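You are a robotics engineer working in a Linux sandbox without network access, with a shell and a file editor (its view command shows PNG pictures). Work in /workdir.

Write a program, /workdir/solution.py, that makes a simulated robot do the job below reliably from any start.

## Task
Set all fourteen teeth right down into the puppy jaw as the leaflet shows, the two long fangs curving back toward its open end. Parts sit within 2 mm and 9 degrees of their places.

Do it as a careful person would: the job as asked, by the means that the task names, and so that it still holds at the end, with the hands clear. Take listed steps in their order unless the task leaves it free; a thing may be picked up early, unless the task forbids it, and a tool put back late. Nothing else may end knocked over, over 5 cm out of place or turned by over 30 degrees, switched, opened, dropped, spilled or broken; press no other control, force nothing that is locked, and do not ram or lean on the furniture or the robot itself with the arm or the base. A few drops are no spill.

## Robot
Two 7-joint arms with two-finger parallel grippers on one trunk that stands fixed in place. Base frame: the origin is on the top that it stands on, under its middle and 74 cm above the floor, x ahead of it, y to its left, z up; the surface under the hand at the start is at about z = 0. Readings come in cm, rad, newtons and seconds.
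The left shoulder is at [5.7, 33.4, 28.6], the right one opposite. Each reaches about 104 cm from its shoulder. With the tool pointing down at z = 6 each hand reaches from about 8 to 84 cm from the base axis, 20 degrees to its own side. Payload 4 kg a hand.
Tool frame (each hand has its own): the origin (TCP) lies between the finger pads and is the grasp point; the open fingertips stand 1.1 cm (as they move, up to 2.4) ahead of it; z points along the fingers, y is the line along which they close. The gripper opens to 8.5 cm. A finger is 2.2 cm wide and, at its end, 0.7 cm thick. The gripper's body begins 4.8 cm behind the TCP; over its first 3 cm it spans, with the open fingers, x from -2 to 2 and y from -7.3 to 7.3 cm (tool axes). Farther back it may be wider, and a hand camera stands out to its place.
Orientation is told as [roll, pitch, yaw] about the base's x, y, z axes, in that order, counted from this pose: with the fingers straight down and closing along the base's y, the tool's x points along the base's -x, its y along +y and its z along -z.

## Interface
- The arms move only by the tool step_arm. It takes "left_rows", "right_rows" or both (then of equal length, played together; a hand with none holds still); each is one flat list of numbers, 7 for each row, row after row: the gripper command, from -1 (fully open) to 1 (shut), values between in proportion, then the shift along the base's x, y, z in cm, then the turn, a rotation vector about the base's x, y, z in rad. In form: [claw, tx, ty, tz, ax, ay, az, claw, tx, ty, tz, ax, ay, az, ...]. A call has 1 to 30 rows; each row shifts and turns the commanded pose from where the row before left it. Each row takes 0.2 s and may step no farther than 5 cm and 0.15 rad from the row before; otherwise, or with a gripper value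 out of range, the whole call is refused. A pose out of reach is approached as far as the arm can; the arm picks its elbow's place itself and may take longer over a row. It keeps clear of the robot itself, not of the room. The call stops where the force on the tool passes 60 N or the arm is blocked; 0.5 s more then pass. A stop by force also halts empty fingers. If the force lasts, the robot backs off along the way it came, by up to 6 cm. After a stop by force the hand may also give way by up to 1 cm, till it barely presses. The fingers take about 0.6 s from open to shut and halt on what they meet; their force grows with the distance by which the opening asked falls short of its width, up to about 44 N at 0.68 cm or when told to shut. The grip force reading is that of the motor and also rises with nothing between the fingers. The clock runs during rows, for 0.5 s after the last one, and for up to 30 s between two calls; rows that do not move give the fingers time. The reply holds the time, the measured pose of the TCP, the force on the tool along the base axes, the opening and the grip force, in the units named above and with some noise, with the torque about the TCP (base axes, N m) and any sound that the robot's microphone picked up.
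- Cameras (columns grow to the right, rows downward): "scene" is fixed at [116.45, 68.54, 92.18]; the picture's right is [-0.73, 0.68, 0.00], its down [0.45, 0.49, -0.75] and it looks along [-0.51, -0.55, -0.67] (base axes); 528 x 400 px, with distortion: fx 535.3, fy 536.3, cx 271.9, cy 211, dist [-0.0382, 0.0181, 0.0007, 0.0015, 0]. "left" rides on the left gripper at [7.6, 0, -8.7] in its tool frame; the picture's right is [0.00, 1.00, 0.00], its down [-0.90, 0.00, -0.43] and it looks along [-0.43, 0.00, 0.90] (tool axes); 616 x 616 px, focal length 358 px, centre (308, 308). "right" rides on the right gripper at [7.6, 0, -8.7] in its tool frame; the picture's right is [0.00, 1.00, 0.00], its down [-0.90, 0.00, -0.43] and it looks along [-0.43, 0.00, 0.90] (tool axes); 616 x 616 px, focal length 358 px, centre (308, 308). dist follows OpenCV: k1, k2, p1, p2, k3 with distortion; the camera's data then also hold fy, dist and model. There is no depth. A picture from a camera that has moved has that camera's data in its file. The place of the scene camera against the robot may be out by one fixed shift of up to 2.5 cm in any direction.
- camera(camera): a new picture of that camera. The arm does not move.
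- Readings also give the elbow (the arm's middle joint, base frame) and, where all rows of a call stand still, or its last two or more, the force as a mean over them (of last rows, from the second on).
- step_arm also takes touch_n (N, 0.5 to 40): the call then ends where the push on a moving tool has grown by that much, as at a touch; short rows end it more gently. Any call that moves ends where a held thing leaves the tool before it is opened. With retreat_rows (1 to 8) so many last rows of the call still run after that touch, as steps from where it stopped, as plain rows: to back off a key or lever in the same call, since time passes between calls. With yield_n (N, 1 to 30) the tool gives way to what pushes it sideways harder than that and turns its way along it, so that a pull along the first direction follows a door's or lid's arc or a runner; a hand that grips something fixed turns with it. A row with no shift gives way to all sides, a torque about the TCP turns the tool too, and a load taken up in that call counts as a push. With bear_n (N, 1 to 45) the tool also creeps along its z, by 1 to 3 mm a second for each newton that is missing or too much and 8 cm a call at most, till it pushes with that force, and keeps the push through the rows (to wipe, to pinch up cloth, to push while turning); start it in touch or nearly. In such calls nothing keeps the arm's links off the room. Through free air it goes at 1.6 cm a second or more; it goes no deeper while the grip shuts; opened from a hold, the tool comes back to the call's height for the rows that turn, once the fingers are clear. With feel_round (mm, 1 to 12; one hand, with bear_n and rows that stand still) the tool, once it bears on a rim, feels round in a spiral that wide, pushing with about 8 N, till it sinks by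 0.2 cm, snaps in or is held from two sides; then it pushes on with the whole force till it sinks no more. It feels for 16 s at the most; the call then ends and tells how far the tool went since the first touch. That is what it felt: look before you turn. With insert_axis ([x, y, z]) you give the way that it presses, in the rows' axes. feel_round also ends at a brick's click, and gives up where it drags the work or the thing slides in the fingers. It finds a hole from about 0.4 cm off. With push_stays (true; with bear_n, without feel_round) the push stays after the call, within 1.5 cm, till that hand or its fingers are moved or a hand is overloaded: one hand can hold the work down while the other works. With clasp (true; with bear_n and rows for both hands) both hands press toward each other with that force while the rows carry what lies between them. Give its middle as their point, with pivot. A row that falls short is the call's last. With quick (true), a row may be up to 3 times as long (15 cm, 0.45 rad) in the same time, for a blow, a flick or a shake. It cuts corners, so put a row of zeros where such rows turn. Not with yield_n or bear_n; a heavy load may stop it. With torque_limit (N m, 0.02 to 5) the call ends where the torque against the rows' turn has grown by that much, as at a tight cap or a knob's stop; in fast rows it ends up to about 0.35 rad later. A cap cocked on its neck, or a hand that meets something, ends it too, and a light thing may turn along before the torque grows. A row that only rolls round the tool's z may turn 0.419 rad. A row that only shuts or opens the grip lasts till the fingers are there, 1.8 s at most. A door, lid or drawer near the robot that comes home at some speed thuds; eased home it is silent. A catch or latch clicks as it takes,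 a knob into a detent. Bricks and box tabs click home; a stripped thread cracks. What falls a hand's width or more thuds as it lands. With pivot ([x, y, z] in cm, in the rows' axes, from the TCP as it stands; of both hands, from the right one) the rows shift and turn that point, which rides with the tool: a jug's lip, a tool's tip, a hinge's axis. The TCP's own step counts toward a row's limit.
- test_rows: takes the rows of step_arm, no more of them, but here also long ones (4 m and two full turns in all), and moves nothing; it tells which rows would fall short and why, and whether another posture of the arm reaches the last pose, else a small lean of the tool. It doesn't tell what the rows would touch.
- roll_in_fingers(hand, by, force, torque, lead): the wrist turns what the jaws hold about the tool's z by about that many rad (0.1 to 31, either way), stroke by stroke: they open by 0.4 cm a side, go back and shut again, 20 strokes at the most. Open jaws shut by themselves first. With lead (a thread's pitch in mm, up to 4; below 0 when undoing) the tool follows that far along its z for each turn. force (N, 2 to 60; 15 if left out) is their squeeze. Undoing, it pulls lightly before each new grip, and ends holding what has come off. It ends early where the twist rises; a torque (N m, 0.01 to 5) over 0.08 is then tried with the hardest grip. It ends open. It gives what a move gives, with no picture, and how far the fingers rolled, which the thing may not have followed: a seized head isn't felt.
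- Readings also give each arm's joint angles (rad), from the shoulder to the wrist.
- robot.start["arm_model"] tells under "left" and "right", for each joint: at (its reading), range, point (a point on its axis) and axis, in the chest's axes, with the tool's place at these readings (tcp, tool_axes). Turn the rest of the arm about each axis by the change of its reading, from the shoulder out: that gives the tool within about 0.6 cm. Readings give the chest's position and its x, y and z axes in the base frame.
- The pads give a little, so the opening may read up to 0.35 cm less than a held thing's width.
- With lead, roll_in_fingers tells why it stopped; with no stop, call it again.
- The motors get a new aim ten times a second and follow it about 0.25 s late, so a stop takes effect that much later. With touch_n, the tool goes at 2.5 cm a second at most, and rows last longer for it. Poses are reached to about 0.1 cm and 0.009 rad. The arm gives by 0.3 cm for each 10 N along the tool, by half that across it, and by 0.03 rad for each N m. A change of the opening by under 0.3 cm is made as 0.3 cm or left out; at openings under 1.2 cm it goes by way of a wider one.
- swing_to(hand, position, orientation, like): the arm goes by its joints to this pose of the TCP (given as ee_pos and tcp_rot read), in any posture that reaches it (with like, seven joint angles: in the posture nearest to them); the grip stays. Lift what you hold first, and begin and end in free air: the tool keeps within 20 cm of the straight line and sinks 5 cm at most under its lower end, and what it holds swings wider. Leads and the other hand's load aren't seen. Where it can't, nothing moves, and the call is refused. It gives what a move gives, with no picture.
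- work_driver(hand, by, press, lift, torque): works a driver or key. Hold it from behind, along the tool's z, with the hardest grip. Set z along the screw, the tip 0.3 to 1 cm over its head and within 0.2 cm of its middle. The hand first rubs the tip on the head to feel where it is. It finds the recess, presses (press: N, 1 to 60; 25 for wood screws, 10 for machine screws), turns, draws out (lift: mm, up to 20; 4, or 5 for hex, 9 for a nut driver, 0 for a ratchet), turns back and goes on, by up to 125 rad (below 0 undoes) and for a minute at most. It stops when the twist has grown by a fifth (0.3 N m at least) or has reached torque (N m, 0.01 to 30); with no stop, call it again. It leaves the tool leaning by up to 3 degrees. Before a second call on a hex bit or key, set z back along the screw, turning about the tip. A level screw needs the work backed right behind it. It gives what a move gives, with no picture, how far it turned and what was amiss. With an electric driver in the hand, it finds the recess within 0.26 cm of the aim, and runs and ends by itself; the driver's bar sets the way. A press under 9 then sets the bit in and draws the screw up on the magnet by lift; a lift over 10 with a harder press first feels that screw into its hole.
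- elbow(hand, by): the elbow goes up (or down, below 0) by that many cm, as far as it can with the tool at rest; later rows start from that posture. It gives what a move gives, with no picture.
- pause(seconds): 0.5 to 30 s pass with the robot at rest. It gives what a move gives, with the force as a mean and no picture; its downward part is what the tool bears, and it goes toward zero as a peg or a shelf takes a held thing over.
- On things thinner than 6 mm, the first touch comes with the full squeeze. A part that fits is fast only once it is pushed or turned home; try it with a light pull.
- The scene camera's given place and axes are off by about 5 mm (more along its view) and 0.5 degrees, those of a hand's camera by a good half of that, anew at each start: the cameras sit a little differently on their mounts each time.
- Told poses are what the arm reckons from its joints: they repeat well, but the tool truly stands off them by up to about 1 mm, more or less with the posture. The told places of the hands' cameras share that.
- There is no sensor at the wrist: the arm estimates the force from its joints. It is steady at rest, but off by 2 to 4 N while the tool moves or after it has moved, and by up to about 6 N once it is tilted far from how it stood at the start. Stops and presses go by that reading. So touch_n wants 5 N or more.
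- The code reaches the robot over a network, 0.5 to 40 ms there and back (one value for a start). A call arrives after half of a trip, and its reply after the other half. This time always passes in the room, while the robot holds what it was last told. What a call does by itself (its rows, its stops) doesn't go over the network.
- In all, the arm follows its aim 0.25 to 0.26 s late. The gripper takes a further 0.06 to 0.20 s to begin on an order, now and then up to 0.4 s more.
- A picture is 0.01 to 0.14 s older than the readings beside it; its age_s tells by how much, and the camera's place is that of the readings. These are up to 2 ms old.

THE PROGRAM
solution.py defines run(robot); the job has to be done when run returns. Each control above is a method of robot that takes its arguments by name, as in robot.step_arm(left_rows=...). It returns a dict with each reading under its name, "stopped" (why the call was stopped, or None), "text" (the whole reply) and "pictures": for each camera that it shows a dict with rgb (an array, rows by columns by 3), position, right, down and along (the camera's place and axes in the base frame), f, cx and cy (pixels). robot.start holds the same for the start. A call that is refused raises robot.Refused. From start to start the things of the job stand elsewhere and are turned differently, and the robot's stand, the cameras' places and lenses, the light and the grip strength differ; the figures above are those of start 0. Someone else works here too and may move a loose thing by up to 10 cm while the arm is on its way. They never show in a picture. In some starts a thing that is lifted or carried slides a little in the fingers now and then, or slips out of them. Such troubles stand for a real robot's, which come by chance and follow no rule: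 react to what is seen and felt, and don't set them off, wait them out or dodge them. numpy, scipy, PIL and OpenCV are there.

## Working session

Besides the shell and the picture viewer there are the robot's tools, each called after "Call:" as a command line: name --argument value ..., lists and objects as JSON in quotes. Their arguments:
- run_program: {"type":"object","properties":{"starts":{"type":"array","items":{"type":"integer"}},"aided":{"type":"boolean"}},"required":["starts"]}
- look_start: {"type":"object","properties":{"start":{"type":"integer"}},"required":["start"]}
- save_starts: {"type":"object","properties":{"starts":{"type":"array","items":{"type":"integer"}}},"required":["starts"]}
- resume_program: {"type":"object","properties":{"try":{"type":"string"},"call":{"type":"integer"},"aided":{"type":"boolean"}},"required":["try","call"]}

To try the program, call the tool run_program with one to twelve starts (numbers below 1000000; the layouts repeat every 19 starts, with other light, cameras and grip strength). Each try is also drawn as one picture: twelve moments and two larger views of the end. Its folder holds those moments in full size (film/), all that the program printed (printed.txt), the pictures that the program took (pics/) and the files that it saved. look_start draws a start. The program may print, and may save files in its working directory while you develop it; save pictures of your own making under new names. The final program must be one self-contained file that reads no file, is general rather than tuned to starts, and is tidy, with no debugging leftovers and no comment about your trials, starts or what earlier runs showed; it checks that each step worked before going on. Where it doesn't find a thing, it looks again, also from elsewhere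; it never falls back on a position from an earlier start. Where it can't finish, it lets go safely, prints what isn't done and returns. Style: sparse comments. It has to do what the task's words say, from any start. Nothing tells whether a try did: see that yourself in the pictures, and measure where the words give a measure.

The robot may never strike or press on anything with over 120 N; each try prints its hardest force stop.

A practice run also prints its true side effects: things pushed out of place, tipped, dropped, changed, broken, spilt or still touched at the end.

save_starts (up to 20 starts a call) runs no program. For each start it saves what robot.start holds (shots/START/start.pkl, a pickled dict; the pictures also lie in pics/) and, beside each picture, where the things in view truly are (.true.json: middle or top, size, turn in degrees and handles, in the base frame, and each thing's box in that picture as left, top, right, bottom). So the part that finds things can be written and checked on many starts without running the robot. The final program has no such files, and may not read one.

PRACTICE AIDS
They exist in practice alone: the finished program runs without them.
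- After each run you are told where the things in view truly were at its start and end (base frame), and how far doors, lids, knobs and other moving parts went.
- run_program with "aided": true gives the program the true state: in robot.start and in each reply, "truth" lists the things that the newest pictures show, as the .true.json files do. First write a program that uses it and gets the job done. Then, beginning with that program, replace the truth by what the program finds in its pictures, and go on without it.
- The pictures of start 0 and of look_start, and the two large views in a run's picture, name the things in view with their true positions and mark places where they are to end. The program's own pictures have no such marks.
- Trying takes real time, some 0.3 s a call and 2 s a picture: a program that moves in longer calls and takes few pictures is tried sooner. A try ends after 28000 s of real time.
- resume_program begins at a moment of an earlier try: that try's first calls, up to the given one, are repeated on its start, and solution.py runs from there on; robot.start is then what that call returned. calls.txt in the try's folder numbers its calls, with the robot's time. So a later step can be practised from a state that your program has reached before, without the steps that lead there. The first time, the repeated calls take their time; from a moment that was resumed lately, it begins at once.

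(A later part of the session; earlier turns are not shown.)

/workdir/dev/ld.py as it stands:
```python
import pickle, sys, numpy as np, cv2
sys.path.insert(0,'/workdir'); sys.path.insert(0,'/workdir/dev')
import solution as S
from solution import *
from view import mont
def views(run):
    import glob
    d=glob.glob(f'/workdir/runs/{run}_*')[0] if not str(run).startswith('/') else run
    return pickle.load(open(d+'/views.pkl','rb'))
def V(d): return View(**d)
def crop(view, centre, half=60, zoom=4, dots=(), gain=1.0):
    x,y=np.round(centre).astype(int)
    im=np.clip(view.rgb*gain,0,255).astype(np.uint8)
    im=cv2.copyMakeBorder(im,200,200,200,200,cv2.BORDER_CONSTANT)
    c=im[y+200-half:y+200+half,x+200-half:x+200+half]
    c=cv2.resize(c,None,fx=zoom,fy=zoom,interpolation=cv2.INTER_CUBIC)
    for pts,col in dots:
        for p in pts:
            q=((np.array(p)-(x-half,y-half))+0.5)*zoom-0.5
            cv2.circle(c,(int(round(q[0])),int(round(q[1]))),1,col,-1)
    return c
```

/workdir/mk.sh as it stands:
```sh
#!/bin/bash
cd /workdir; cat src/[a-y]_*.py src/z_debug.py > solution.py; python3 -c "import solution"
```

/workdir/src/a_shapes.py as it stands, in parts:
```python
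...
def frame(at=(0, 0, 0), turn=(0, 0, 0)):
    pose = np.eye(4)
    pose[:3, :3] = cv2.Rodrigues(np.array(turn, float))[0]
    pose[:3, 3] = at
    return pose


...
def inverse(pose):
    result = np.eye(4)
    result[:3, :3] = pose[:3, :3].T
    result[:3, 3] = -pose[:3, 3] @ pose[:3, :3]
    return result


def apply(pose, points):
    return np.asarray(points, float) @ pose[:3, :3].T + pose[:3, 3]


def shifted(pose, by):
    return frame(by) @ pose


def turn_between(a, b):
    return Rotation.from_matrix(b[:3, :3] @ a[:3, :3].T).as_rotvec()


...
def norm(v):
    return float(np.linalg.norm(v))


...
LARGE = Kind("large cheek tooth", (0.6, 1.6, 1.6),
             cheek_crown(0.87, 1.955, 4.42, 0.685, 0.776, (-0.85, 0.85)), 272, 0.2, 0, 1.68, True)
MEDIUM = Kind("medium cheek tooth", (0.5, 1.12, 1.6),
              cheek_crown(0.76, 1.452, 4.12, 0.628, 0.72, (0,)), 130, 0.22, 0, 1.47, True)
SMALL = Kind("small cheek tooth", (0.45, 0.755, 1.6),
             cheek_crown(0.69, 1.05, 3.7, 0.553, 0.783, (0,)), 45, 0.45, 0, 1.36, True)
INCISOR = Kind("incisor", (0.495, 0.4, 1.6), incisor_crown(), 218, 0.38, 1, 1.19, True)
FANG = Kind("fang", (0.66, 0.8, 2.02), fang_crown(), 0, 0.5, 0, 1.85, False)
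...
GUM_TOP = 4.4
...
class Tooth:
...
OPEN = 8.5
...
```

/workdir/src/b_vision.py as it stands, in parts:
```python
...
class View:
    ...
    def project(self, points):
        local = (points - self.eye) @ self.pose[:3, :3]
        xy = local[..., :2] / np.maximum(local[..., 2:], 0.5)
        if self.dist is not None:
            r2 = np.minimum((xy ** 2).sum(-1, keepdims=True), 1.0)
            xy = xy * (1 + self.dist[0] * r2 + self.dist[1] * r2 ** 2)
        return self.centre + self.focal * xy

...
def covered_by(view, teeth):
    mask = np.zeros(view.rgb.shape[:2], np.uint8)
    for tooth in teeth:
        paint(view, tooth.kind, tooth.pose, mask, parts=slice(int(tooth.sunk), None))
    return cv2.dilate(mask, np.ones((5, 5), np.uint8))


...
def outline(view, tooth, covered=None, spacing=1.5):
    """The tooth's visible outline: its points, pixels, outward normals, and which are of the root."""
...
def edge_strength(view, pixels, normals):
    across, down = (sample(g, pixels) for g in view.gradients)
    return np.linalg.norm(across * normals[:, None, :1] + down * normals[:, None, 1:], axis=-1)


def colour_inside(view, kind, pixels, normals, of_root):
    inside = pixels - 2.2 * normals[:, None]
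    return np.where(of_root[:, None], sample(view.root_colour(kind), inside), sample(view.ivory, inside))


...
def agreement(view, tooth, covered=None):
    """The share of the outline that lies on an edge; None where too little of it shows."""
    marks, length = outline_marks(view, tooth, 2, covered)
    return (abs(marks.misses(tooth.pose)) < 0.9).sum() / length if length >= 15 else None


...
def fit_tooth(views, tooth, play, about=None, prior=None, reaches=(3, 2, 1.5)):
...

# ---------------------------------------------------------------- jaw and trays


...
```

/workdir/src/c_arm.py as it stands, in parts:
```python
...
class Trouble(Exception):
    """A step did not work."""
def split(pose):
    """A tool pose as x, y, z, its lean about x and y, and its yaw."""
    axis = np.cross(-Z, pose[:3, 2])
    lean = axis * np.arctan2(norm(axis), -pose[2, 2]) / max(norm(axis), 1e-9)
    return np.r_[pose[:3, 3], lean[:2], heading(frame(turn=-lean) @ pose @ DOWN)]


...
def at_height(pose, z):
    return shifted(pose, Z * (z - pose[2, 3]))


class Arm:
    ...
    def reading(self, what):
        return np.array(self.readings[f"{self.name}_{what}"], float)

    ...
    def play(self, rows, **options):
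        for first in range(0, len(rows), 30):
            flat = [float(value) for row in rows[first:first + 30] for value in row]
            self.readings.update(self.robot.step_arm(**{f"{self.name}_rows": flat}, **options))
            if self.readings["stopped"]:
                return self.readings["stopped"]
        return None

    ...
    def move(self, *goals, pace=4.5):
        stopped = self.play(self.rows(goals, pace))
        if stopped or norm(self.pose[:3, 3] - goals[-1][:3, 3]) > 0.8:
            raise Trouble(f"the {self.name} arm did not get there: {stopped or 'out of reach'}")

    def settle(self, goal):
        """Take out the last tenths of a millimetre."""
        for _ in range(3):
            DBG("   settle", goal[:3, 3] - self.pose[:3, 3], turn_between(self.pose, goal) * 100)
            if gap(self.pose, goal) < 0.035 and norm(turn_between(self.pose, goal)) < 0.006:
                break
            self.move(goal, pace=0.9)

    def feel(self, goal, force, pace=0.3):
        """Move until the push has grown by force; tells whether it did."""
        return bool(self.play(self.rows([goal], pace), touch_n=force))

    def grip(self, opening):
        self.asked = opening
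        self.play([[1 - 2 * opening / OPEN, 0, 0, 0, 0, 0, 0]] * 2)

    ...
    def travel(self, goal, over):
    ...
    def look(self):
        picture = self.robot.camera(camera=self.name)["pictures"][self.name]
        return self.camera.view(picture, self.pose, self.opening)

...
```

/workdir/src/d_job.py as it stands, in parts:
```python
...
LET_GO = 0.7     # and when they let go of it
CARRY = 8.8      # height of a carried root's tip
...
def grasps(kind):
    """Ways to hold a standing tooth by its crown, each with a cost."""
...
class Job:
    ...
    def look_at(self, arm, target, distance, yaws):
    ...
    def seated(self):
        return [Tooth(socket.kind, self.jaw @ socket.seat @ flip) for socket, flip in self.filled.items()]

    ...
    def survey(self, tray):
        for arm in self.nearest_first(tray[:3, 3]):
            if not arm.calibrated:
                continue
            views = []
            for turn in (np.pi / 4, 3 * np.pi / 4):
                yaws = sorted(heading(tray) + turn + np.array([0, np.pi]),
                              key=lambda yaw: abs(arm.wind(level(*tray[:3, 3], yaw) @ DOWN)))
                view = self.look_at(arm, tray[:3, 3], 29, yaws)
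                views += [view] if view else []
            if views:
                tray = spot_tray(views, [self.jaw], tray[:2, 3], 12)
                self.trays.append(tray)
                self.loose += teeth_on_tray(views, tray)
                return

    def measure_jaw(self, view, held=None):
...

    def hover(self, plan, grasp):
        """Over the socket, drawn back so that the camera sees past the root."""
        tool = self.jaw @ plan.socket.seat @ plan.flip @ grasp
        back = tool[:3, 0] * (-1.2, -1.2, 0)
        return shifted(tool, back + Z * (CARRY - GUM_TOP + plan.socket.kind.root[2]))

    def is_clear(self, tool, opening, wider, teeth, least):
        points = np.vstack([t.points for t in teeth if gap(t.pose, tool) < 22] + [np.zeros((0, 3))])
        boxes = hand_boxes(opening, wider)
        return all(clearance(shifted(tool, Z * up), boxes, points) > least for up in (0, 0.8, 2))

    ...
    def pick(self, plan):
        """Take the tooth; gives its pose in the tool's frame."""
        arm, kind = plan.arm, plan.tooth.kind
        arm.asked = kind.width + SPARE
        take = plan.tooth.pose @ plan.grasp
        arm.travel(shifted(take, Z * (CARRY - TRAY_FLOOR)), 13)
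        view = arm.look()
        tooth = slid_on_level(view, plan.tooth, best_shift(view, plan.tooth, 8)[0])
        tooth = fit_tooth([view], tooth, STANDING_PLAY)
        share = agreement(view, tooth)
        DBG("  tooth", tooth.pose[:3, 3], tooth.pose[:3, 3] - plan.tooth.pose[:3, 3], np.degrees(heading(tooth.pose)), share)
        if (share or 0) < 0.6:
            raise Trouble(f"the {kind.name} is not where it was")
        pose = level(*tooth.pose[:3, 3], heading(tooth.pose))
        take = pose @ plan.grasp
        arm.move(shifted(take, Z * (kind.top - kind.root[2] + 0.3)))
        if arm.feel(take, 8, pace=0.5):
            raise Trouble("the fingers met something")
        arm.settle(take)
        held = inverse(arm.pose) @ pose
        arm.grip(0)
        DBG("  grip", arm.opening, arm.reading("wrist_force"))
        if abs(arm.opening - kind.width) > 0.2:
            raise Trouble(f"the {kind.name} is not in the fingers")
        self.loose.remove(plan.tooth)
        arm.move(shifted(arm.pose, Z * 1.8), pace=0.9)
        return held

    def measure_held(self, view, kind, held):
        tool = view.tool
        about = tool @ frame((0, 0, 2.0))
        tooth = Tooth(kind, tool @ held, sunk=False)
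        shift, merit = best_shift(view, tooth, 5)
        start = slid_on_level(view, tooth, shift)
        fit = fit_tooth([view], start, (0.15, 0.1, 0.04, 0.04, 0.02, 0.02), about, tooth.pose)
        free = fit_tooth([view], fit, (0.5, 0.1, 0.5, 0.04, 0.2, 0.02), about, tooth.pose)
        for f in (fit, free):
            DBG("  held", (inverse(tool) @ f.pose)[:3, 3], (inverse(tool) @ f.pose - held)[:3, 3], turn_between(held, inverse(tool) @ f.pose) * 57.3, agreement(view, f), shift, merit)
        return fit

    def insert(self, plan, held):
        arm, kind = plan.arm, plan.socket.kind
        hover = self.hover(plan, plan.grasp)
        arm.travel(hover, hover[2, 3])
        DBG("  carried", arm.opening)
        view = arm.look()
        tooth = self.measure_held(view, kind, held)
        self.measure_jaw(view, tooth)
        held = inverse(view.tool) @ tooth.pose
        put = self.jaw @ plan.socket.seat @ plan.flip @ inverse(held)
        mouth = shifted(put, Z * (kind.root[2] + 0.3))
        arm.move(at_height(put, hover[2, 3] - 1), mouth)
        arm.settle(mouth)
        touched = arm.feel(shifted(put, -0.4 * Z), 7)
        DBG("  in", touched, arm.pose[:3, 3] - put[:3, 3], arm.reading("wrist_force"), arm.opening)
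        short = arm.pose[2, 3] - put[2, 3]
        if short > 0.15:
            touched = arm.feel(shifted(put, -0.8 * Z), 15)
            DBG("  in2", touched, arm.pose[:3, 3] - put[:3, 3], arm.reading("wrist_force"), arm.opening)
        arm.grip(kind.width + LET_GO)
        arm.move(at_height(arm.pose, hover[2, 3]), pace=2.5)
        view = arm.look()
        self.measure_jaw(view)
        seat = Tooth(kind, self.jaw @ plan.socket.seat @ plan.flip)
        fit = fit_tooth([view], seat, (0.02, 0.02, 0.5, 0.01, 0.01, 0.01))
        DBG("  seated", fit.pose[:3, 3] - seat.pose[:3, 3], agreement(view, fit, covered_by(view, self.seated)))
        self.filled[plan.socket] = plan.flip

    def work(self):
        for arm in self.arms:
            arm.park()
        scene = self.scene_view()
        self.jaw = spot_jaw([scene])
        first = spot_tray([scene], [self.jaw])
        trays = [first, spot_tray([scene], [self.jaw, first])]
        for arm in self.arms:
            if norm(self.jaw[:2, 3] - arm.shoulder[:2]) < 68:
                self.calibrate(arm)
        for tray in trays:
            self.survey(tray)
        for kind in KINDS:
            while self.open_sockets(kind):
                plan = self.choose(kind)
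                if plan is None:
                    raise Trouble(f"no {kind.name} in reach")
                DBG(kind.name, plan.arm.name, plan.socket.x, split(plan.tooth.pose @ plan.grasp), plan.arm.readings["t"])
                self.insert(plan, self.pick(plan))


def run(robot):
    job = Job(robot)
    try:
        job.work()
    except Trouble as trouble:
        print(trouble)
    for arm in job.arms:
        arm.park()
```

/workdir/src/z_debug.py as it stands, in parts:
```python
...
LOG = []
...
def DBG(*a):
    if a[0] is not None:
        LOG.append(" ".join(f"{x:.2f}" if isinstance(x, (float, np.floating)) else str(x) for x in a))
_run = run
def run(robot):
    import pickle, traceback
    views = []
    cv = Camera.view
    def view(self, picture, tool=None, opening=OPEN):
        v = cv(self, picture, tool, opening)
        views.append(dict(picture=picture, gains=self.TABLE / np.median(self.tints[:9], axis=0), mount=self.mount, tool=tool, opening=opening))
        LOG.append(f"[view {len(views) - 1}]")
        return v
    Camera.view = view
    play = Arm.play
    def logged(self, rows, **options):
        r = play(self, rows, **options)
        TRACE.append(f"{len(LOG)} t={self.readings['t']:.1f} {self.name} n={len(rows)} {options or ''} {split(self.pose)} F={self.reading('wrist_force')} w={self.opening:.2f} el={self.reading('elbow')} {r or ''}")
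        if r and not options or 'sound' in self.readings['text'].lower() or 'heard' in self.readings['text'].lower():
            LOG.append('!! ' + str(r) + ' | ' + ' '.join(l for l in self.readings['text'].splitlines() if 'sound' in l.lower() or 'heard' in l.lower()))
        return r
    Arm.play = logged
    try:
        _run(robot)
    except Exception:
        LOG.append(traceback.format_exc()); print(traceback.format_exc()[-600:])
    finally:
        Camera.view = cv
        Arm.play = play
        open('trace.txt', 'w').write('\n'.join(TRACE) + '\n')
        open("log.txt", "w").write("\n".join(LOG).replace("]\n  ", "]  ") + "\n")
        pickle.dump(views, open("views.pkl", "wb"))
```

```bash
cd /workdir; python3 - <<'E'
import re
s=open('src/c_arm.py').read()
a=s.index("    def settle(self, goal):"); b=s.index("    def grip(self, opening):")
s=s[:a]+'''    def nudge(self, shift, turn=(0, 0, 0), count=1, **options):
        return self.play([[1 - 2 * self.asked / OPEN, *np.r_[shift, turn] / count]] * count, **options)

    def settle(self, goal):
        """Average out the joints' scatter."""
        for share in (1 / 2, 1 / 3):
            self.nudge((goal - self.pose)[:3, 3] * share, turn_between(self.pose, goal) * share)

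    def sink(self, depth, force, pace):
        """Straight down until the push has grown by force; tells whether it did."""
        return bool(self.nudge(-Z * depth, count=max(1, int(np.ceil(depth / pace))), touch_n=force))

    def bear(self, force, **options):
        return self.nudge(np.zeros(3), count=6, bear_n=force, insert_axis=[0, 0, -1], **options)

'''+s[b:]
open('src/c_arm.py','w').write(s)

s=open('src/b_vision.py').read()
s=s.replace('''# ---------------------------------------------------------------- jaw and trays
''','''def find_held(view, kind, held):
    """The tooth between the fingers, where it may have slid or tipped, and how well it fits."""
    about = view.tool @ frame((0, 0, 1.8))
    expected = view.tool @ held
    slides = np.array(list(product(np.linspace(-0.9, 0.9, 31), (-0.06, 0, 0.06), (0, 0.5, 1.0))))
    shifts = slides @ about[:3, :3].T
    guesses = []
    for degrees in range(-24, 25, 2):
        tooth = Tooth(kind, about @ frame(turn=Y * np.radians(degrees)) @ inverse(about) @ expected, False)
        points, _, normals, of_root = outline(view, tooth, spacing=3)
        if len(points) < 8:
            continue
        pixels = view.project(apply(tooth.pose, points)[:, None] + shifts)
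        edge = edge_strength(view, pixels, normals)
        merit = edge / (edge + 0.3) * (0.5 + 0.5 * colour_inside(view, kind, pixels, normals, of_root))
        merit = np.average(merit, axis=0, weights=1 + of_root) - 0.03 * slides[:, 2] - abs(degrees) / 1000
        guesses.append((merit.max(), shifted(tooth.pose, shifts[merit.argmax()])))
    fits = []
    for merit, pose in sorted(guesses, key=lambda guess: -guess[0])[:3]:
        tooth = fit_tooth([view], Tooth(kind, pose, False), (0.3, 0.1, 0.05, 0.02, 0.1, 0.012), about, reaches=(2, 1.5))
        fits.append((tooth, agreement(view, tooth) or 0))
    return max(fits, key=lambda fit: fit[1])


# ---------------------------------------------------------------- jaw and trays
''')
open('src/b_vision.py','w').write(s)

s=open('src/d_job.py').read()
a=s.index("    def hover(self, plan, grasp):"); b=s.index("    def is_clear(")
s=s[:a]+'''    def hover(self, plan, grasp):
        """Over the socket, drawn back and outward so that root and rim show side by side."""
        tool = self.jaw @ plan.socket.seat @ plan.flip @ grasp
        outward = np.sign(tool[:3, 1] @ (tool - self.jaw)[:3, 3])
        aside = (2.2 * outward * tool[:3, 1] - 1.2 * tool[:3, 0]) * (1, 1, 0)
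        return shifted(tool, aside + Z * (CARRY - GUM_TOP + plan.socket.kind.root[2]))

'''+s[b:]
s=s.replace('''        arm.move(shifted(take, Z * (kind.top - kind.root[2] + 0.3)))
        if arm.feel(take, 8, pace=0.5):
            raise Trouble("the fingers met something")
        arm.settle(take)
''','''        above = shifted(take, Z * (kind.top - kind.root[2] + 0.3))
        arm.move(above)
        arm.settle(above)
        if arm.sink(kind.top - kind.root[2] + 0.3, 8, pace=0.5):
            raise Trouble("the fingers met something")
''').replace("        arm.move(shifted(arm.pose, Z * 1.8), pace=0.9)\n","        arm.nudge(Z * 1.8, count=3)\n")
a=s.index("    def measure_held("); b=s.index("    def work(self):")
s=s[:a]+'''    def insert(self, plan, held):
        arm, kind = plan.arm, plan.socket.kind
        depth = kind.root[2]
        for attempt in range(4):
            hover = self.hover(plan, plan.grasp)
            arm.travel(hover, hover[2, 3])
            if abs(arm.opening - kind.width) > 0.5:
                raise Trouble(f"the {kind.name} slipped out")
            view = arm.look()
            tooth, share = find_held(view, kind, held)
            now = inverse(view.tool) @ tooth.pose
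            DBG("  held", arm.opening, (now - held)[:3, 3], turn_between(held, now) * 57.3, share)
            TRUTH(tooth)
            self.measure_jaw(view, tooth)
            held = now
            put = self.jaw @ plan.socket.seat @ plan.flip @ inverse(held)
            mouth = shifted(put, Z * (depth + 0.3) + MISS())
            arm.move(at_height(mouth, hover[2, 3] - 1), mouth)
            arm.settle(mouth)
            if arm.sink(1.1, 6, pace=0.12):
                arm.bear(5)
                DBG("  rim", arm.pose[:3, 3] - put[:3, 3] - Z * depth, arm.reading("wrist_force"))
                arm.bear(8, feel_round=4)
                DBG("  felt", arm.pose[:3, 3] - put[:3, 3], arm.readings["text"][:200].replace("\\n", " | "))
            if arm.pose[2, 3] - put[2, 3] < depth - 0.5:
                arm.bear(6)
                DBG("  in", arm.pose[:3, 3] - put[:3, 3], arm.reading("wrist_force"), arm.opening)
                break
            arm.nudge(Z * 2, count=3)
        else:
            raise Trouble("it does not go in")
        arm.grip(kind.width + LET_GO)
        arm.nudge(Z * 3, count=3)
        arm.move(at_height(arm.pose, hover[2, 3]))
        view = arm.look()
        self.filled[plan.socket] = plan.flip
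        self.measure_jaw(view)
        seat = Tooth(kind, self.jaw @ plan.socket.seat @ plan.flip)
        fit = fit_tooth([view], seat, (0.02, 0.02, 0.5, 0.01, 0.01, 0.01))
        DBG("  seated", fit.pose[:3, 3] - seat.pose[:3, 3], agreement(view, fit, covered_by(view, self.seated[:-1])))

'''+s[b:]
s=s.replace('''                self.insert(plan, self.pick(plan))
''','''                try:
                    self.insert(plan, self.pick(plan))
                except Trouble as trouble:
                    DBG("TROUBLE", trouble)
                    print(trouble)
                    if "slipped" not in str(trouble):
                        raise
                    plan.arm.asked = OPEN
                    self.look_at(plan.arm, self.jaw[:3, 3], 35, [split(plan.arm.pose)[5]])
                    self.look_at(plan.arm, plan.tooth.pose[:3, 3], 35, [split(plan.arm.pose)[5]])
                    break
''')
open('src/d_job.py','w').write(s)

s=open('src/z_debug.py').read()
s=s.replace("_run = run\n",'''LAST = {}
INJECT = 0
def MISS():
    LAST["n"] = LAST.get("n", 0) + 1
    return INJECT * np.array([np.cos(LAST["n"] * 2.4), np.sin(LAST["n"] * 2.4), 0])
def TRUTH(tooth):
    ts = [t for t in LAST.get("truth") or [] if "tooth" in t["name"]]
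    if ts:
        p = tooth.points; c = (p.max(0) + p.min(0)) / 2
        t = min(ts, key=lambda t: norm(np.array(t.get("centre", t.get("middle"))) - c))
        LOG.append(f"     truth-est {np.array(t.get('centre', t.get('middle'))) - c}")
_run = run
''').replace("        v = cv(self, picture, tool, opening)\n","        v = cv(self, picture, tool, opening)\n").replace("tool=tool, opening=opening))\n","tool=tool, opening=opening))\n        truths.append(LAST.get('truth'))\n").replace("    views = []\n","""    views, truths = [], []
    class Spy:
        def __getattr__(self, name):
            f = getattr(robot, name)
            if name != "camera":
                return f
            def camera(**kw):
                r = f(**kw); LAST["truth"] = r.get("truth"); return r
            return camera
""").replace("_run(robot)","_run(Spy())").replace('''        pickle.dump(views, open("views.pkl", "wb"))''','''        pickle.dump(views, open("views.pkl", "wb")); pickle.dump(truths, open("truths.pkl", "wb"))''')
s=s.replace("INJECT = 0\n","INJECT = 0.25\n")
open('src/z_debug.py','w').write(s)
E
./mk.sh; python3 -c "
import json,glob
print(str(json.load(open(glob.glob('/workdir/shots/0/pics/*scene.true.json')[0])))[:600])"; cd dev; cat > h2.py <<'E'
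from ld import *
import time
vs=views('008')
for i,kind,p in ((16,LARGE,(0.02,0,4.25)),(19,LARGE,(0,0,4.26)),(22,MEDIUM,(-0.04,0,4.29)),(25,MEDIUM,(-0.01,0,4.3)),(28,SMALL,(-0.05,0,4.32)),(31,SMALL,(0.07,0,4.22)),(34,INCISOR,(-0.02,0,4.35)),(37,INCISOR,(-0.46,0,4.35)),(52,FANG,(-0.04,0,4.68))):
    v=V(vs[i])
    for g in [g for g,c in grasps(kind) if c==0][:1 if kind.two_way else 2]:
        held=inverse(g); held[:3,3]=p
        t0=time.time(); t,a=find_held(v,kind,held); now=inverse(v.tool)@t.pose
        print(i,(now-held)[:3,3],turn_between(held,now)*57.3,round(a,2),round(time.time()-t0,2))
E
python3 h2.py
```

```text
{'time_s': 0.0, 'things': [{'name': 'puppy jaw', 'centre': [48.8, 6.3, 2.2], 'size': [20.0, 25.0, 4.4], 'yaw': 85.0, 'tilt': 0, 'foot_top_z': [0.0, 4.4], 'box': [231, 195, 360, 291]}, {'name': 'incisor tooth', 'centre': [46.1, -24.8, 2.6], 'size': [1.4, 1.2, 3.8], 'yaw': 92.0, 'tilt': 0, 'foot_top_z': [0.7, 4.5], 'box': [218, 166, 224, 176]}, {'name': 'incisor tooth', 'centre': [38.1, -13.1, 2.6], 'size': [1.4, 1.2, 3.8], 'yaw': 92.0, 'tilt': 0, 'foot_top_z': [0.7, 4.5], 'box': [268, 172, 274, 183]}, {'name': 'incisor tooth', 'centre': [53.3, -18.5, 2.6], 'size': [1.4, 1.2, 3.8], 'yaw': 92.0, 
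16 [-0.95 -0.09 -0.26] [ -0.45 -28.5    0.12] 0.6 0.13
19 [-0.86 -0.08 -0.16] [ -0.52 -21.44   0.62] 0.48 0.11
22 [-1.14 -0.01  0.22] [ -0.26 -25.44   0.21] 0.7 0.1
25 [-1.18 -0.03  0.23] [  0.15 -25.59   0.19] 0.77 0.09
28 [ 0.04 -0.    0.  ] [-0.38 -0.39 -0.06] 0.8 0.1
31 [ 0.04 -0.04  0.05] [ 0.   -0.8   0.24] 0.77 0.1
34 [-0.19 -0.    0.45] [ 0.37  1.72 -0.19] 0.9 0.08
37 [ 0.02 -0.05  0.05] [-0.09 -0.54  0.12] 0.79 0.08
52 [-0.1  -0.02  0.01] [ 0.01 -0.47  0.08] 0.88 0.14
52 [-0.99 -0.02 -0.27] [ -0.06 -23.91   0.02] 0.9 0.1
```

```bash
cd /workdir; sed -i 's/for degrees in range(-24, 25, 2):/for degrees in range(-6, 7, 2):/; s/np.linspace(-0.9, 0.9, 31), (-0.06, 0, 0.06), (0, 0.5, 1.0)/np.linspace(-0.6, 0.6, 21), (-0.06, 0, 0.06), (0,)/' src/b_vision.py; ./mk.sh; cd dev; python3 h2.py
```

```text
16 [ 0.24 -0.08  0.05] [-0.33  3.45 -0.35] 0.64 0.06
19 [ 0.17 -0.04  0.03] [-0.93 -0.37  0.44] 0.62 0.05
22 [-0.04 -0.03  0.07] [-0.22 -0.32  0.01] 0.81 0.04
25 [-0.04 -0.01  0.04] [-0.77  0.07 -0.41] 0.86 0.04
28 [ 0.04 -0.    0.  ] [-0.38 -0.39 -0.06] 0.8 0.04
31 [ 0.04 -0.04  0.05] [ 0.   -0.8   0.24] 0.77 0.04
34 [ 0.01 -0.01  0.03] [ 0.42 -1.1  -0.11] 0.86 0.03
37 [ 0.02 -0.05  0.05] [-0.09 -0.54  0.12] 0.79 0.04
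52 [-0.1  -0.02  0.01] [ 0.01 -0.47  0.08] 0.88 0.06
52 [-0.11 -0.03  0.02] [ 0.63 -0.7   0.2 ] 0.82 0.03
```

Call:
run_program --starts '[1,2,3,4]' --aided true

```text
start 1: the program ran to its end; ended at 562 s after 355 calls; force stops 0; side effects: none; picture: runs/010_start1/film.png
truly, at the start (base frame, cm): puppy jaw middle [52.1, -5.4, 2.2], turned 91.0 degrees; incisor tooth middle [49.7, -36.9, 2.6], turned 91.0 degrees; incisor tooth middle [41.9, -25.1, 2.6], turned 91.0 degrees; incisor tooth middle [57.0, -30.7, 2.6], turned 91.0 degrees; canine tooth middle [41.9, -31.1, 4.1], turned 91.0 degrees; small cheek tooth middle [57.2, -36.7, 2.6], turned 91.0 degrees; medium cheek tooth middle [49.4, -24.9, 2.8], turned 91.0 degrees; large cheek tooth middle [49.5, -30.9, 2.9], turned 91.0 degrees; incisor tooth middle [50.2, 12.6, 2.6], turned 66.0 degrees; incisor tooth middle [45.8, 21.1, 2.6], turned 66.0 degrees; incisor tooth middle [41.3, 29.6, 2.6], turned 66.0 degrees; canine tooth middle [54.9, 23.6, 4.1], turned 66.0 degrees; small cheek tooth middle [36.5, 18.6, 2.6], turned 66.0 degrees; medium cheek tooth middle [52.7, 18.0, 2.8], turned 66.0 degrees; large cheek tooth middle [48.2, 26.6, 2.9], turned 66.0 degrees; puppy jaw parts tray middle [49.5, -30.9, 0.8], turned 91.0 degrees
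truly, at the end (base frame, cm): puppy jaw middle [52.1, -5.4, 2.2], turned 91.0 degrees; incisor tooth middle [62.0, -5.9, 4.7], turned 91.0 degrees; incisor tooth middle [61.7, -2.8, 4.7], turned 91.0 degrees; incisor tooth middle [61.9, -4.4, 4.7], turned 91.0 degrees; canine tooth middle [58.6, -10.9, 5.8], turned 91.0 degrees; small cheek tooth middle [54.2, -10.9, 4.7], turned 91.0 degrees; medium cheek tooth middle [50.2, -11.5, 4.9], turned 92.0 degrees; large cheek tooth middle [45.3, -12.3, 5.0], turned 91.0 degrees; incisor tooth middle [61.2, -1.3, 4.7], turned 91.0 degrees; incisor tooth middle [61.8, -7.5, 4.7], turned 91.0 degrees; incisor tooth middle [61.3, -9.0, 4.7], turned 91.0 degrees; canine tooth middle [58.4, 0.4, 5.8], turned 91.0 degrees; small cheek tooth middle [53.9, 0.2, 4.7], turned 91.0 degrees; medium cheek tooth middle [49.3, 0.7, 5.6], turned 91.0 degrees; large cheek tooth middle [45.0, 1.3, 5.0], turned 91.0 degrees; teal t-shirt middle [46.6, -64.6, 4.6], its own corners (two of the hem, then the upper outer ends) [[50.9, -54.8, 0.2], [49.0, -58.0, 0.1], [42.6, -55.0, 3.0], [44.1, -55.0, 0.4]], the middle of its top edge [44.5, -70.5, 7.9], 13% lying open

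start 2: the program ran to its end; ended at 527 s after 348 calls; force stops 0; side effects: none; picture: runs/010_start2/film.png
truly, at the start (base frame, cm): puppy jaw middle [43.2, 3.3, 2.2], turned 90.0 degrees; incisor tooth middle [46.4, -25.6, 2.6], turned 85.0 degrees; incisor tooth middle [39.9, -13.1, 2.6], turned 85.0 degrees; incisor tooth middle [54.3, -20.3, 2.6], turned 85.0 degrees; canine tooth middle [39.2, -19.0, 4.1], turned 85.0 degrees; small cheek tooth middle [53.8, -26.3, 2.6], turned 85.0 degrees; medium cheek tooth middle [47.4, -13.7, 2.8], turned 85.0 degrees; large cheek tooth middle [46.9, -19.7, 2.9], turned 85.0 degrees; incisor tooth middle [53.8, 29.7, 2.6], turned 93.0 degrees; incisor tooth middle [46.0, 35.3, 2.6], turned 93.0 degrees; incisor tooth middle [38.2, 40.9, 2.6], turned 93.0 degrees; canine tooth middle [53.0, 41.6, 4.1], turned 93.0 degrees; small cheek tooth middle [38.8, 28.9, 2.6], turned 93.0 degrees; medium cheek tooth middle [53.5, 35.6, 2.8], turned 93.0 degrees; large cheek tooth middle [45.7, 41.2, 2.9], turned 93.0 degrees; puppy jaw parts tray middle [46.9, -19.7, 0.8], turned 85.0 degrees
truly, at the end (base frame, cm): puppy jaw middle [43.1, 3.4, 2.2], turned 90.0 degrees; incisor tooth middle [53.0, 2.5, 4.7], turned 90.0 degrees; incisor tooth middle [52.2, -0.6, 4.7], turned 90.0 degrees; incisor tooth middle [52.7, 1.0, 4.7], turned 90.0 degrees; canine tooth middle [49.5, -2.3, 5.8], turned 89.0 degrees; small cheek tooth middle [45.0, -2.1, 4.7], turned 90.0 degrees; medium cheek tooth middle [41.1, -2.7, 4.9], turned 89.0 degrees; large cheek tooth middle [36.2, -3.4, 5.0], turned 90.0 degrees; incisor tooth middle [53.0, 4.1, 4.7], turned 90.0 degrees; incisor tooth middle [52.8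, 5.6, 4.7], turned 90.0 degrees; incisor tooth middle [52.2, 7.3, 4.7], turned 90.0 degrees; canine tooth middle [49.6, 8.9, 5.8], turned 90.0 degrees; small cheek tooth middle [45.1, 8.9, 4.7], turned 90.0 degrees; medium cheek tooth middle [41.5, 9.5, 5.9], turned 90.0 degrees; large cheek tooth middle [36.2, 10.2, 5.0], turned 90.0 degrees; teal t-shirt middle [46.6, -54.6, 4.6], its own corners (two of the hem, then the upper outer ends) [[50.9, -44.8, 0.2], [49.0, -48.0, 0.1], [42.6, -45.0, 3.0], [44.1, -45.0, 0.4]], the middle of its top edge [44.5, -60.5, 7.9], 13% lying open

start 3: the program ran to its end; ended at 540 s after 359 calls; force stops 0; side effects: none; picture: runs/010_start3/film.png
truly, at the start (base frame, cm): puppy jaw middle [51.5, -5.1, 2.2], turned 77.0 degrees; incisor tooth middle [44.3, -36.5, 2.6], turned 84.0 degrees; incisor tooth middle [38.1, -23.7, 2.6], turned 84.0 degrees; incisor tooth middle [52.4, -31.3, 2.6], turned 84.0 degrees; canine tooth middle [37.3, -29.7, 4.1], turned 84.0 degrees; small cheek tooth middle [51.7, -37.3, 2.6], turned 84.0 degrees; medium cheek tooth middle [45.6, -24.5, 2.8], turned 84.0 degrees; large cheek tooth middle [44.9, -30.5, 2.9], turned 84.0 degrees; incisor tooth middle [54.9, 14.0, 2.6], turned 86.0 degrees; incisor tooth middle [47.9, 20.6, 2.6], turned 86.0 degrees; incisor tooth middle [40.9, 27.1, 2.6], turned 86.0 degrees; canine tooth middle [55.7, 26.0, 4.1], turned 86.0 degrees; small cheek tooth middle [40.0, 15.2, 2.6], turned 86.0 degrees; medium cheek tooth middle [55.4, 20.0, 2.8], turned 86.0 degrees; large cheek tooth middle [48.4, 26.6, 2.9], turned 86.0 degrees; puppy jaw parts tray middle [44.9, -30.5, 0.8], turned 84.0 degrees
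truly, at the end (base frame, cm): puppy jaw middle [51.5, -5.1, 2.2], turned 77.0 degrees; incisor tooth middle [61.0, -8.1, 4.7], turned 77.0 degrees; incisor tooth middle [59.5, -10.9, 4.7], turned 77.0 degrees; incisor tooth middle [60.4, -9.6, 4.7], turned 77.0 degrees; canine tooth middle [56.5, -12.0, 5.8], turned 77.0 degrees; small cheek tooth middle [52.3, -10.9, 4.7], turned 77.0 degrees; medium cheek tooth middle [48.2, -10.7, 4.9], turned 77.0 degrees; large cheek tooth middle [43.2, -10.2, 5.0], turned 76.0 degrees; incisor tooth middle [61.3, -6.6, 4.7], turned 80.0 degrees; incisor tooth middle [61.4, -5.0, 4.7], turned 77.0 degrees; incisor tooth middle [61.3, -3.4, 4.7], turned 78.0 degrees; canine tooth middle [59.0, -1.1, 5.8], turned 77.0 degrees; small cheek tooth middle [54.7, -0.2, 4.7], turned 77.0 degrees; medium cheek tooth middle [51.0, 1.3, 4.9], turned 77.0 degrees; large cheek tooth middle [46.3, 3.0, 5.0], turned 77.0 degrees; teal t-shirt middle [46.6, -64.6, 4.6], its own corners (two of the hem, then the upper outer ends) [[50.9, -54.8, 0.2], [49.0, -58.0, 0.1], [42.6, -55.0, 3.0], [44.1, -55.0, 0.4]], the middle of its top edge [44.5, -70.5, 7.9], 13% lying open

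start 4: the program ran to its end; ended at 554 s after 359 calls; force stops 0; side effects: none; picture: runs/010_start4/film.png
truly, at the start (base frame, cm): puppy jaw middle [47.2, 5.7, 2.2], turned 94.0 degrees; incisor tooth middle [45.4, -26.9, 2.6], turned 87.0 degrees; incisor tooth middle [38.5, -14.5, 2.6], turned 87.0 degrees; incisor tooth middle [53.2, -21.2, 2.6], turned 87.0 degrees; canine tooth middle [38.0, -20.5, 4.1], turned 87.0 degrees; small cheek tooth middle [52.9, -27.2, 2.6], turned 87.0 degrees; medium cheek tooth middle [45.9, -14.9, 2.8], turned 87.0 degrees; large cheek tooth middle [45.7, -20.9, 2.9], turned 87.0 degrees; incisor tooth middle [56.5, 27.5, 2.6], turned 94.0 degrees; incisor tooth middle [48.6, 33.0, 2.6], turned 94.0 degrees; incisor tooth middle [40.7, 38.4, 2.6], turned 94.0 degrees; canine tooth middle [55.5, 39.4, 4.1], turned 94.0 degrees; small cheek tooth middle [41.5, 26.5, 2.6], turned 94.0 degrees; medium cheek tooth middle [56.1, 33.5, 2.8], turned 94.0 degrees; large cheek tooth middle [48.2, 38.9, 2.9], turned 94.0 degrees; puppy jaw parts tray middle [48.6, 33.0, 0.8], turned 94.0 degrees
truly, at the end (base frame, cm): puppy jaw middle [47.2, 5.7, 2.2], turned 94.0 degrees; incisor tooth middle [56.5, 2.5, 4.7], turned 94.0 degrees; incisor tooth middle [57.0, 7.3, 4.7], turned 94.0 degrees; incisor tooth middle [57.0, 4.1, 4.7], turned 95.0 degrees; canine tooth middle [54.0, 0.6, 5.8], turned 94.0 degrees; small cheek tooth middle [49.6, 0.4, 4.7], turned 94.0 degrees; medium cheek tooth middle [45.7, -0.5, 4.9], turned 94.0 degrees; large cheek tooth middle [40.9, -1.6, 5.0], turned 94.0 degrees; incisor tooth middle [56.0, 10.3, 4.7], turned 94.0 degrees; incisor tooth middle [56.7, 8.8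, 4.7], turned 94.0 degrees; incisor tooth middle [57.2, 5.7, 4.7], turned 95.0 degrees; canine tooth middle [53.1, 11.8, 5.8], turned 94.0 degrees; small cheek tooth middle [48.8, 11.4, 4.7], turned 94.0 degrees; medium cheek tooth middle [44.8, 11.7, 4.9], turned 94.0 degrees; large cheek tooth middle [39.8, 11.9, 5.0], turned 94.0 degrees; teal t-shirt middle [46.6, -54.6, 4.6], its own corners (two of the hem, then the upper outer ends) [[50.9, -44.8, 0.2], [49.0, -48.0, 0.1], [42.6, -45.0, 3.0], [44.1, -45.0, 0.4]], the middle of its top edge [44.5, -60.5, 7.9], 13% lying open
```

```bash
cd /workdir; cat > dev/lg.sh <<'E'
#!/bin/bash
# compact log: lg.sh RUNDIR
sed -e 's/\[view \([0-9]*\)\]/v\1/g' -e 's/  */ /g' /workdir/runs/$1/log.txt | grep -v "^tray\|^v[0-9]*$"
E
chmod +x dev/lg.sh; dev/lg.sh 010_start1 | head -34 | cut -c1-260
```

```text
calibrate left [14, 13, 14, 14] (array([ 0.32, 0.21, -0.11]), array([ 0.14, -0.83, -0.33]), array([52.03, -5.28, 4.4 ]), 91.35620483140382)
calibrate right [14, 13, 14, 12] (array([-0.21, -0.11, 0.5 ]), array([-0.13, -0.18, 0.02]), array([51.94, -5.36, 4.41]), 91.53400606591788)
large cheek tooth right -6.80 [ 49.46 -30.9 4.98 -0. 0. -3.1 ] 73.80
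v15 tooth [ 49.48 -30.89 0.72] [0.02 0.03 0.01] 91.91 0.99
 grip 1.68 [-0.4 0.2 0.9]
v16 held 1.68 [-0.03 0.07 0.07] [-0.48 -0.18 -0.74] 0.84
 truth-est [0.11 0.04 0.04] jaw 3 [51.89 -5.31 4.42] 91.56 0.01
 rim [-0.16 0.16 -0.05] [-2. 0.6 6.1] felt [-0.12 -0.05 -0.05] t: 97.8 | left_ee_pos: [35.99, 52.0, 35.01] | left_tcp_rot: [-0.002, -0.002, -2.452] | left_wrist_force: [1.5, -0.8, -0.4] | left_mean force: [1.46, -0.59, -0.46] | left_wrist_torque: [0.1, 0.22, -
 in [-0.11 -0.04 -0.05] [-1.4 0.4 5.2] 1.68
v17 jaw 4 [51.92 -5.31 4.45] 91.55 0.09
 seated [ 0. -0.01 0.12] 0.91
large cheek tooth left 6.80 [48.2 26.66 5.01 0. 0. 2.74] 108.50
v18 tooth [48.21 26.62 0.75] [ 0.03 -0.04 0.01] 66.67 1.00
 grip 1.68 [1.8 0.4 0. ]
v19 held 1.68 [ 0.05 -0.02 0.04] [-0.2 -0.03 -0.11] 0.87
 truth-est [-0.09 -0.04 -0.04] jaw 3 [52.07 -5.29 4.41] 91.32 0.05
 rim [ 0.1 -0.26 -0.02] [3. 0.8 5.1] felt [-0.07 -0.06 -0.02] t: 135.7 | left_ee_pos: [45.01, 1.28, 7.08] | left_tcp_rot: [0.0, 0.0, -3.126] | left_wrist_force: [2.5, -0.4, 1.7] | left_mean force: [2.91, 0.07, 5.91] | left_wrist_torque: [0.01, 0.27, 0.06] | le
 in [-0.06 -0.07 -0.02] [0.9 0.6 6.9] 1.68
v20 jaw 3 [52.04 -5.28 4.38] 91.29 0.07
 seated [-0.01 -0.02 0.11] 0.92
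medium cheek tooth left 6.10 [52.69 18.16 4.99 -0. 0. 2.74] 142.30
v21 tooth [52.67 18.11 0.72] [-0.02 -0.04 0.01] 66.64 1.00
 grip 1.47 [3.3 0. 1.1]
v22 held 1.47 [ 0.01 -0.04 0.04] [-0.43 -0.44 0.34] 0.79
 truth-est [-0.03 -0.07 -0.04] jaw 3 [52.06 -5.29 4.42] 91.28 0.09
 rim [ 0.18 0.16 -0.03] [2.3 0.6 5.1] felt [-0.34 -0.01 1.05] t: 169.3 | left_ee_pos: [49.63, 0.66, 8.15] | left_tcp_rot: [-0.001, 0.009, -3.094] | left_wrist_force: [2.5, -0.1, -0.8] | left_mean force: [1.66, 0.48, 7.02] | left_wrist_torque: [0.05, 0.35, -0.0
 in [-0.32 -0.01 1.05] [0. 1.7 6.2] 1.47
v23 jaw 6 [52.05 -5.31 4.4 ] 91.31 0.14
 seated [-0.01 0.01 0.07] 0.50
medium cheek tooth right -6.10 [ 49.28 -24.88 4.98 -0. -0. -3.1 ] 180.30
v24 tooth [ 49.33 -24.9 0.71] [ 0.04 -0.01 0.01] 91.92 0.99
 grip 1.47 [-1.2 0.7 2.5]
v25 held 1.47 [-0.05 -0.01 0.05] [ 0.27 -0.93 -0.07] 0.88
 truth-est [ 0.09 -0.02 -0.01] jaw 3 [51.89 -5.32 4.43] 91.48 0.10
```

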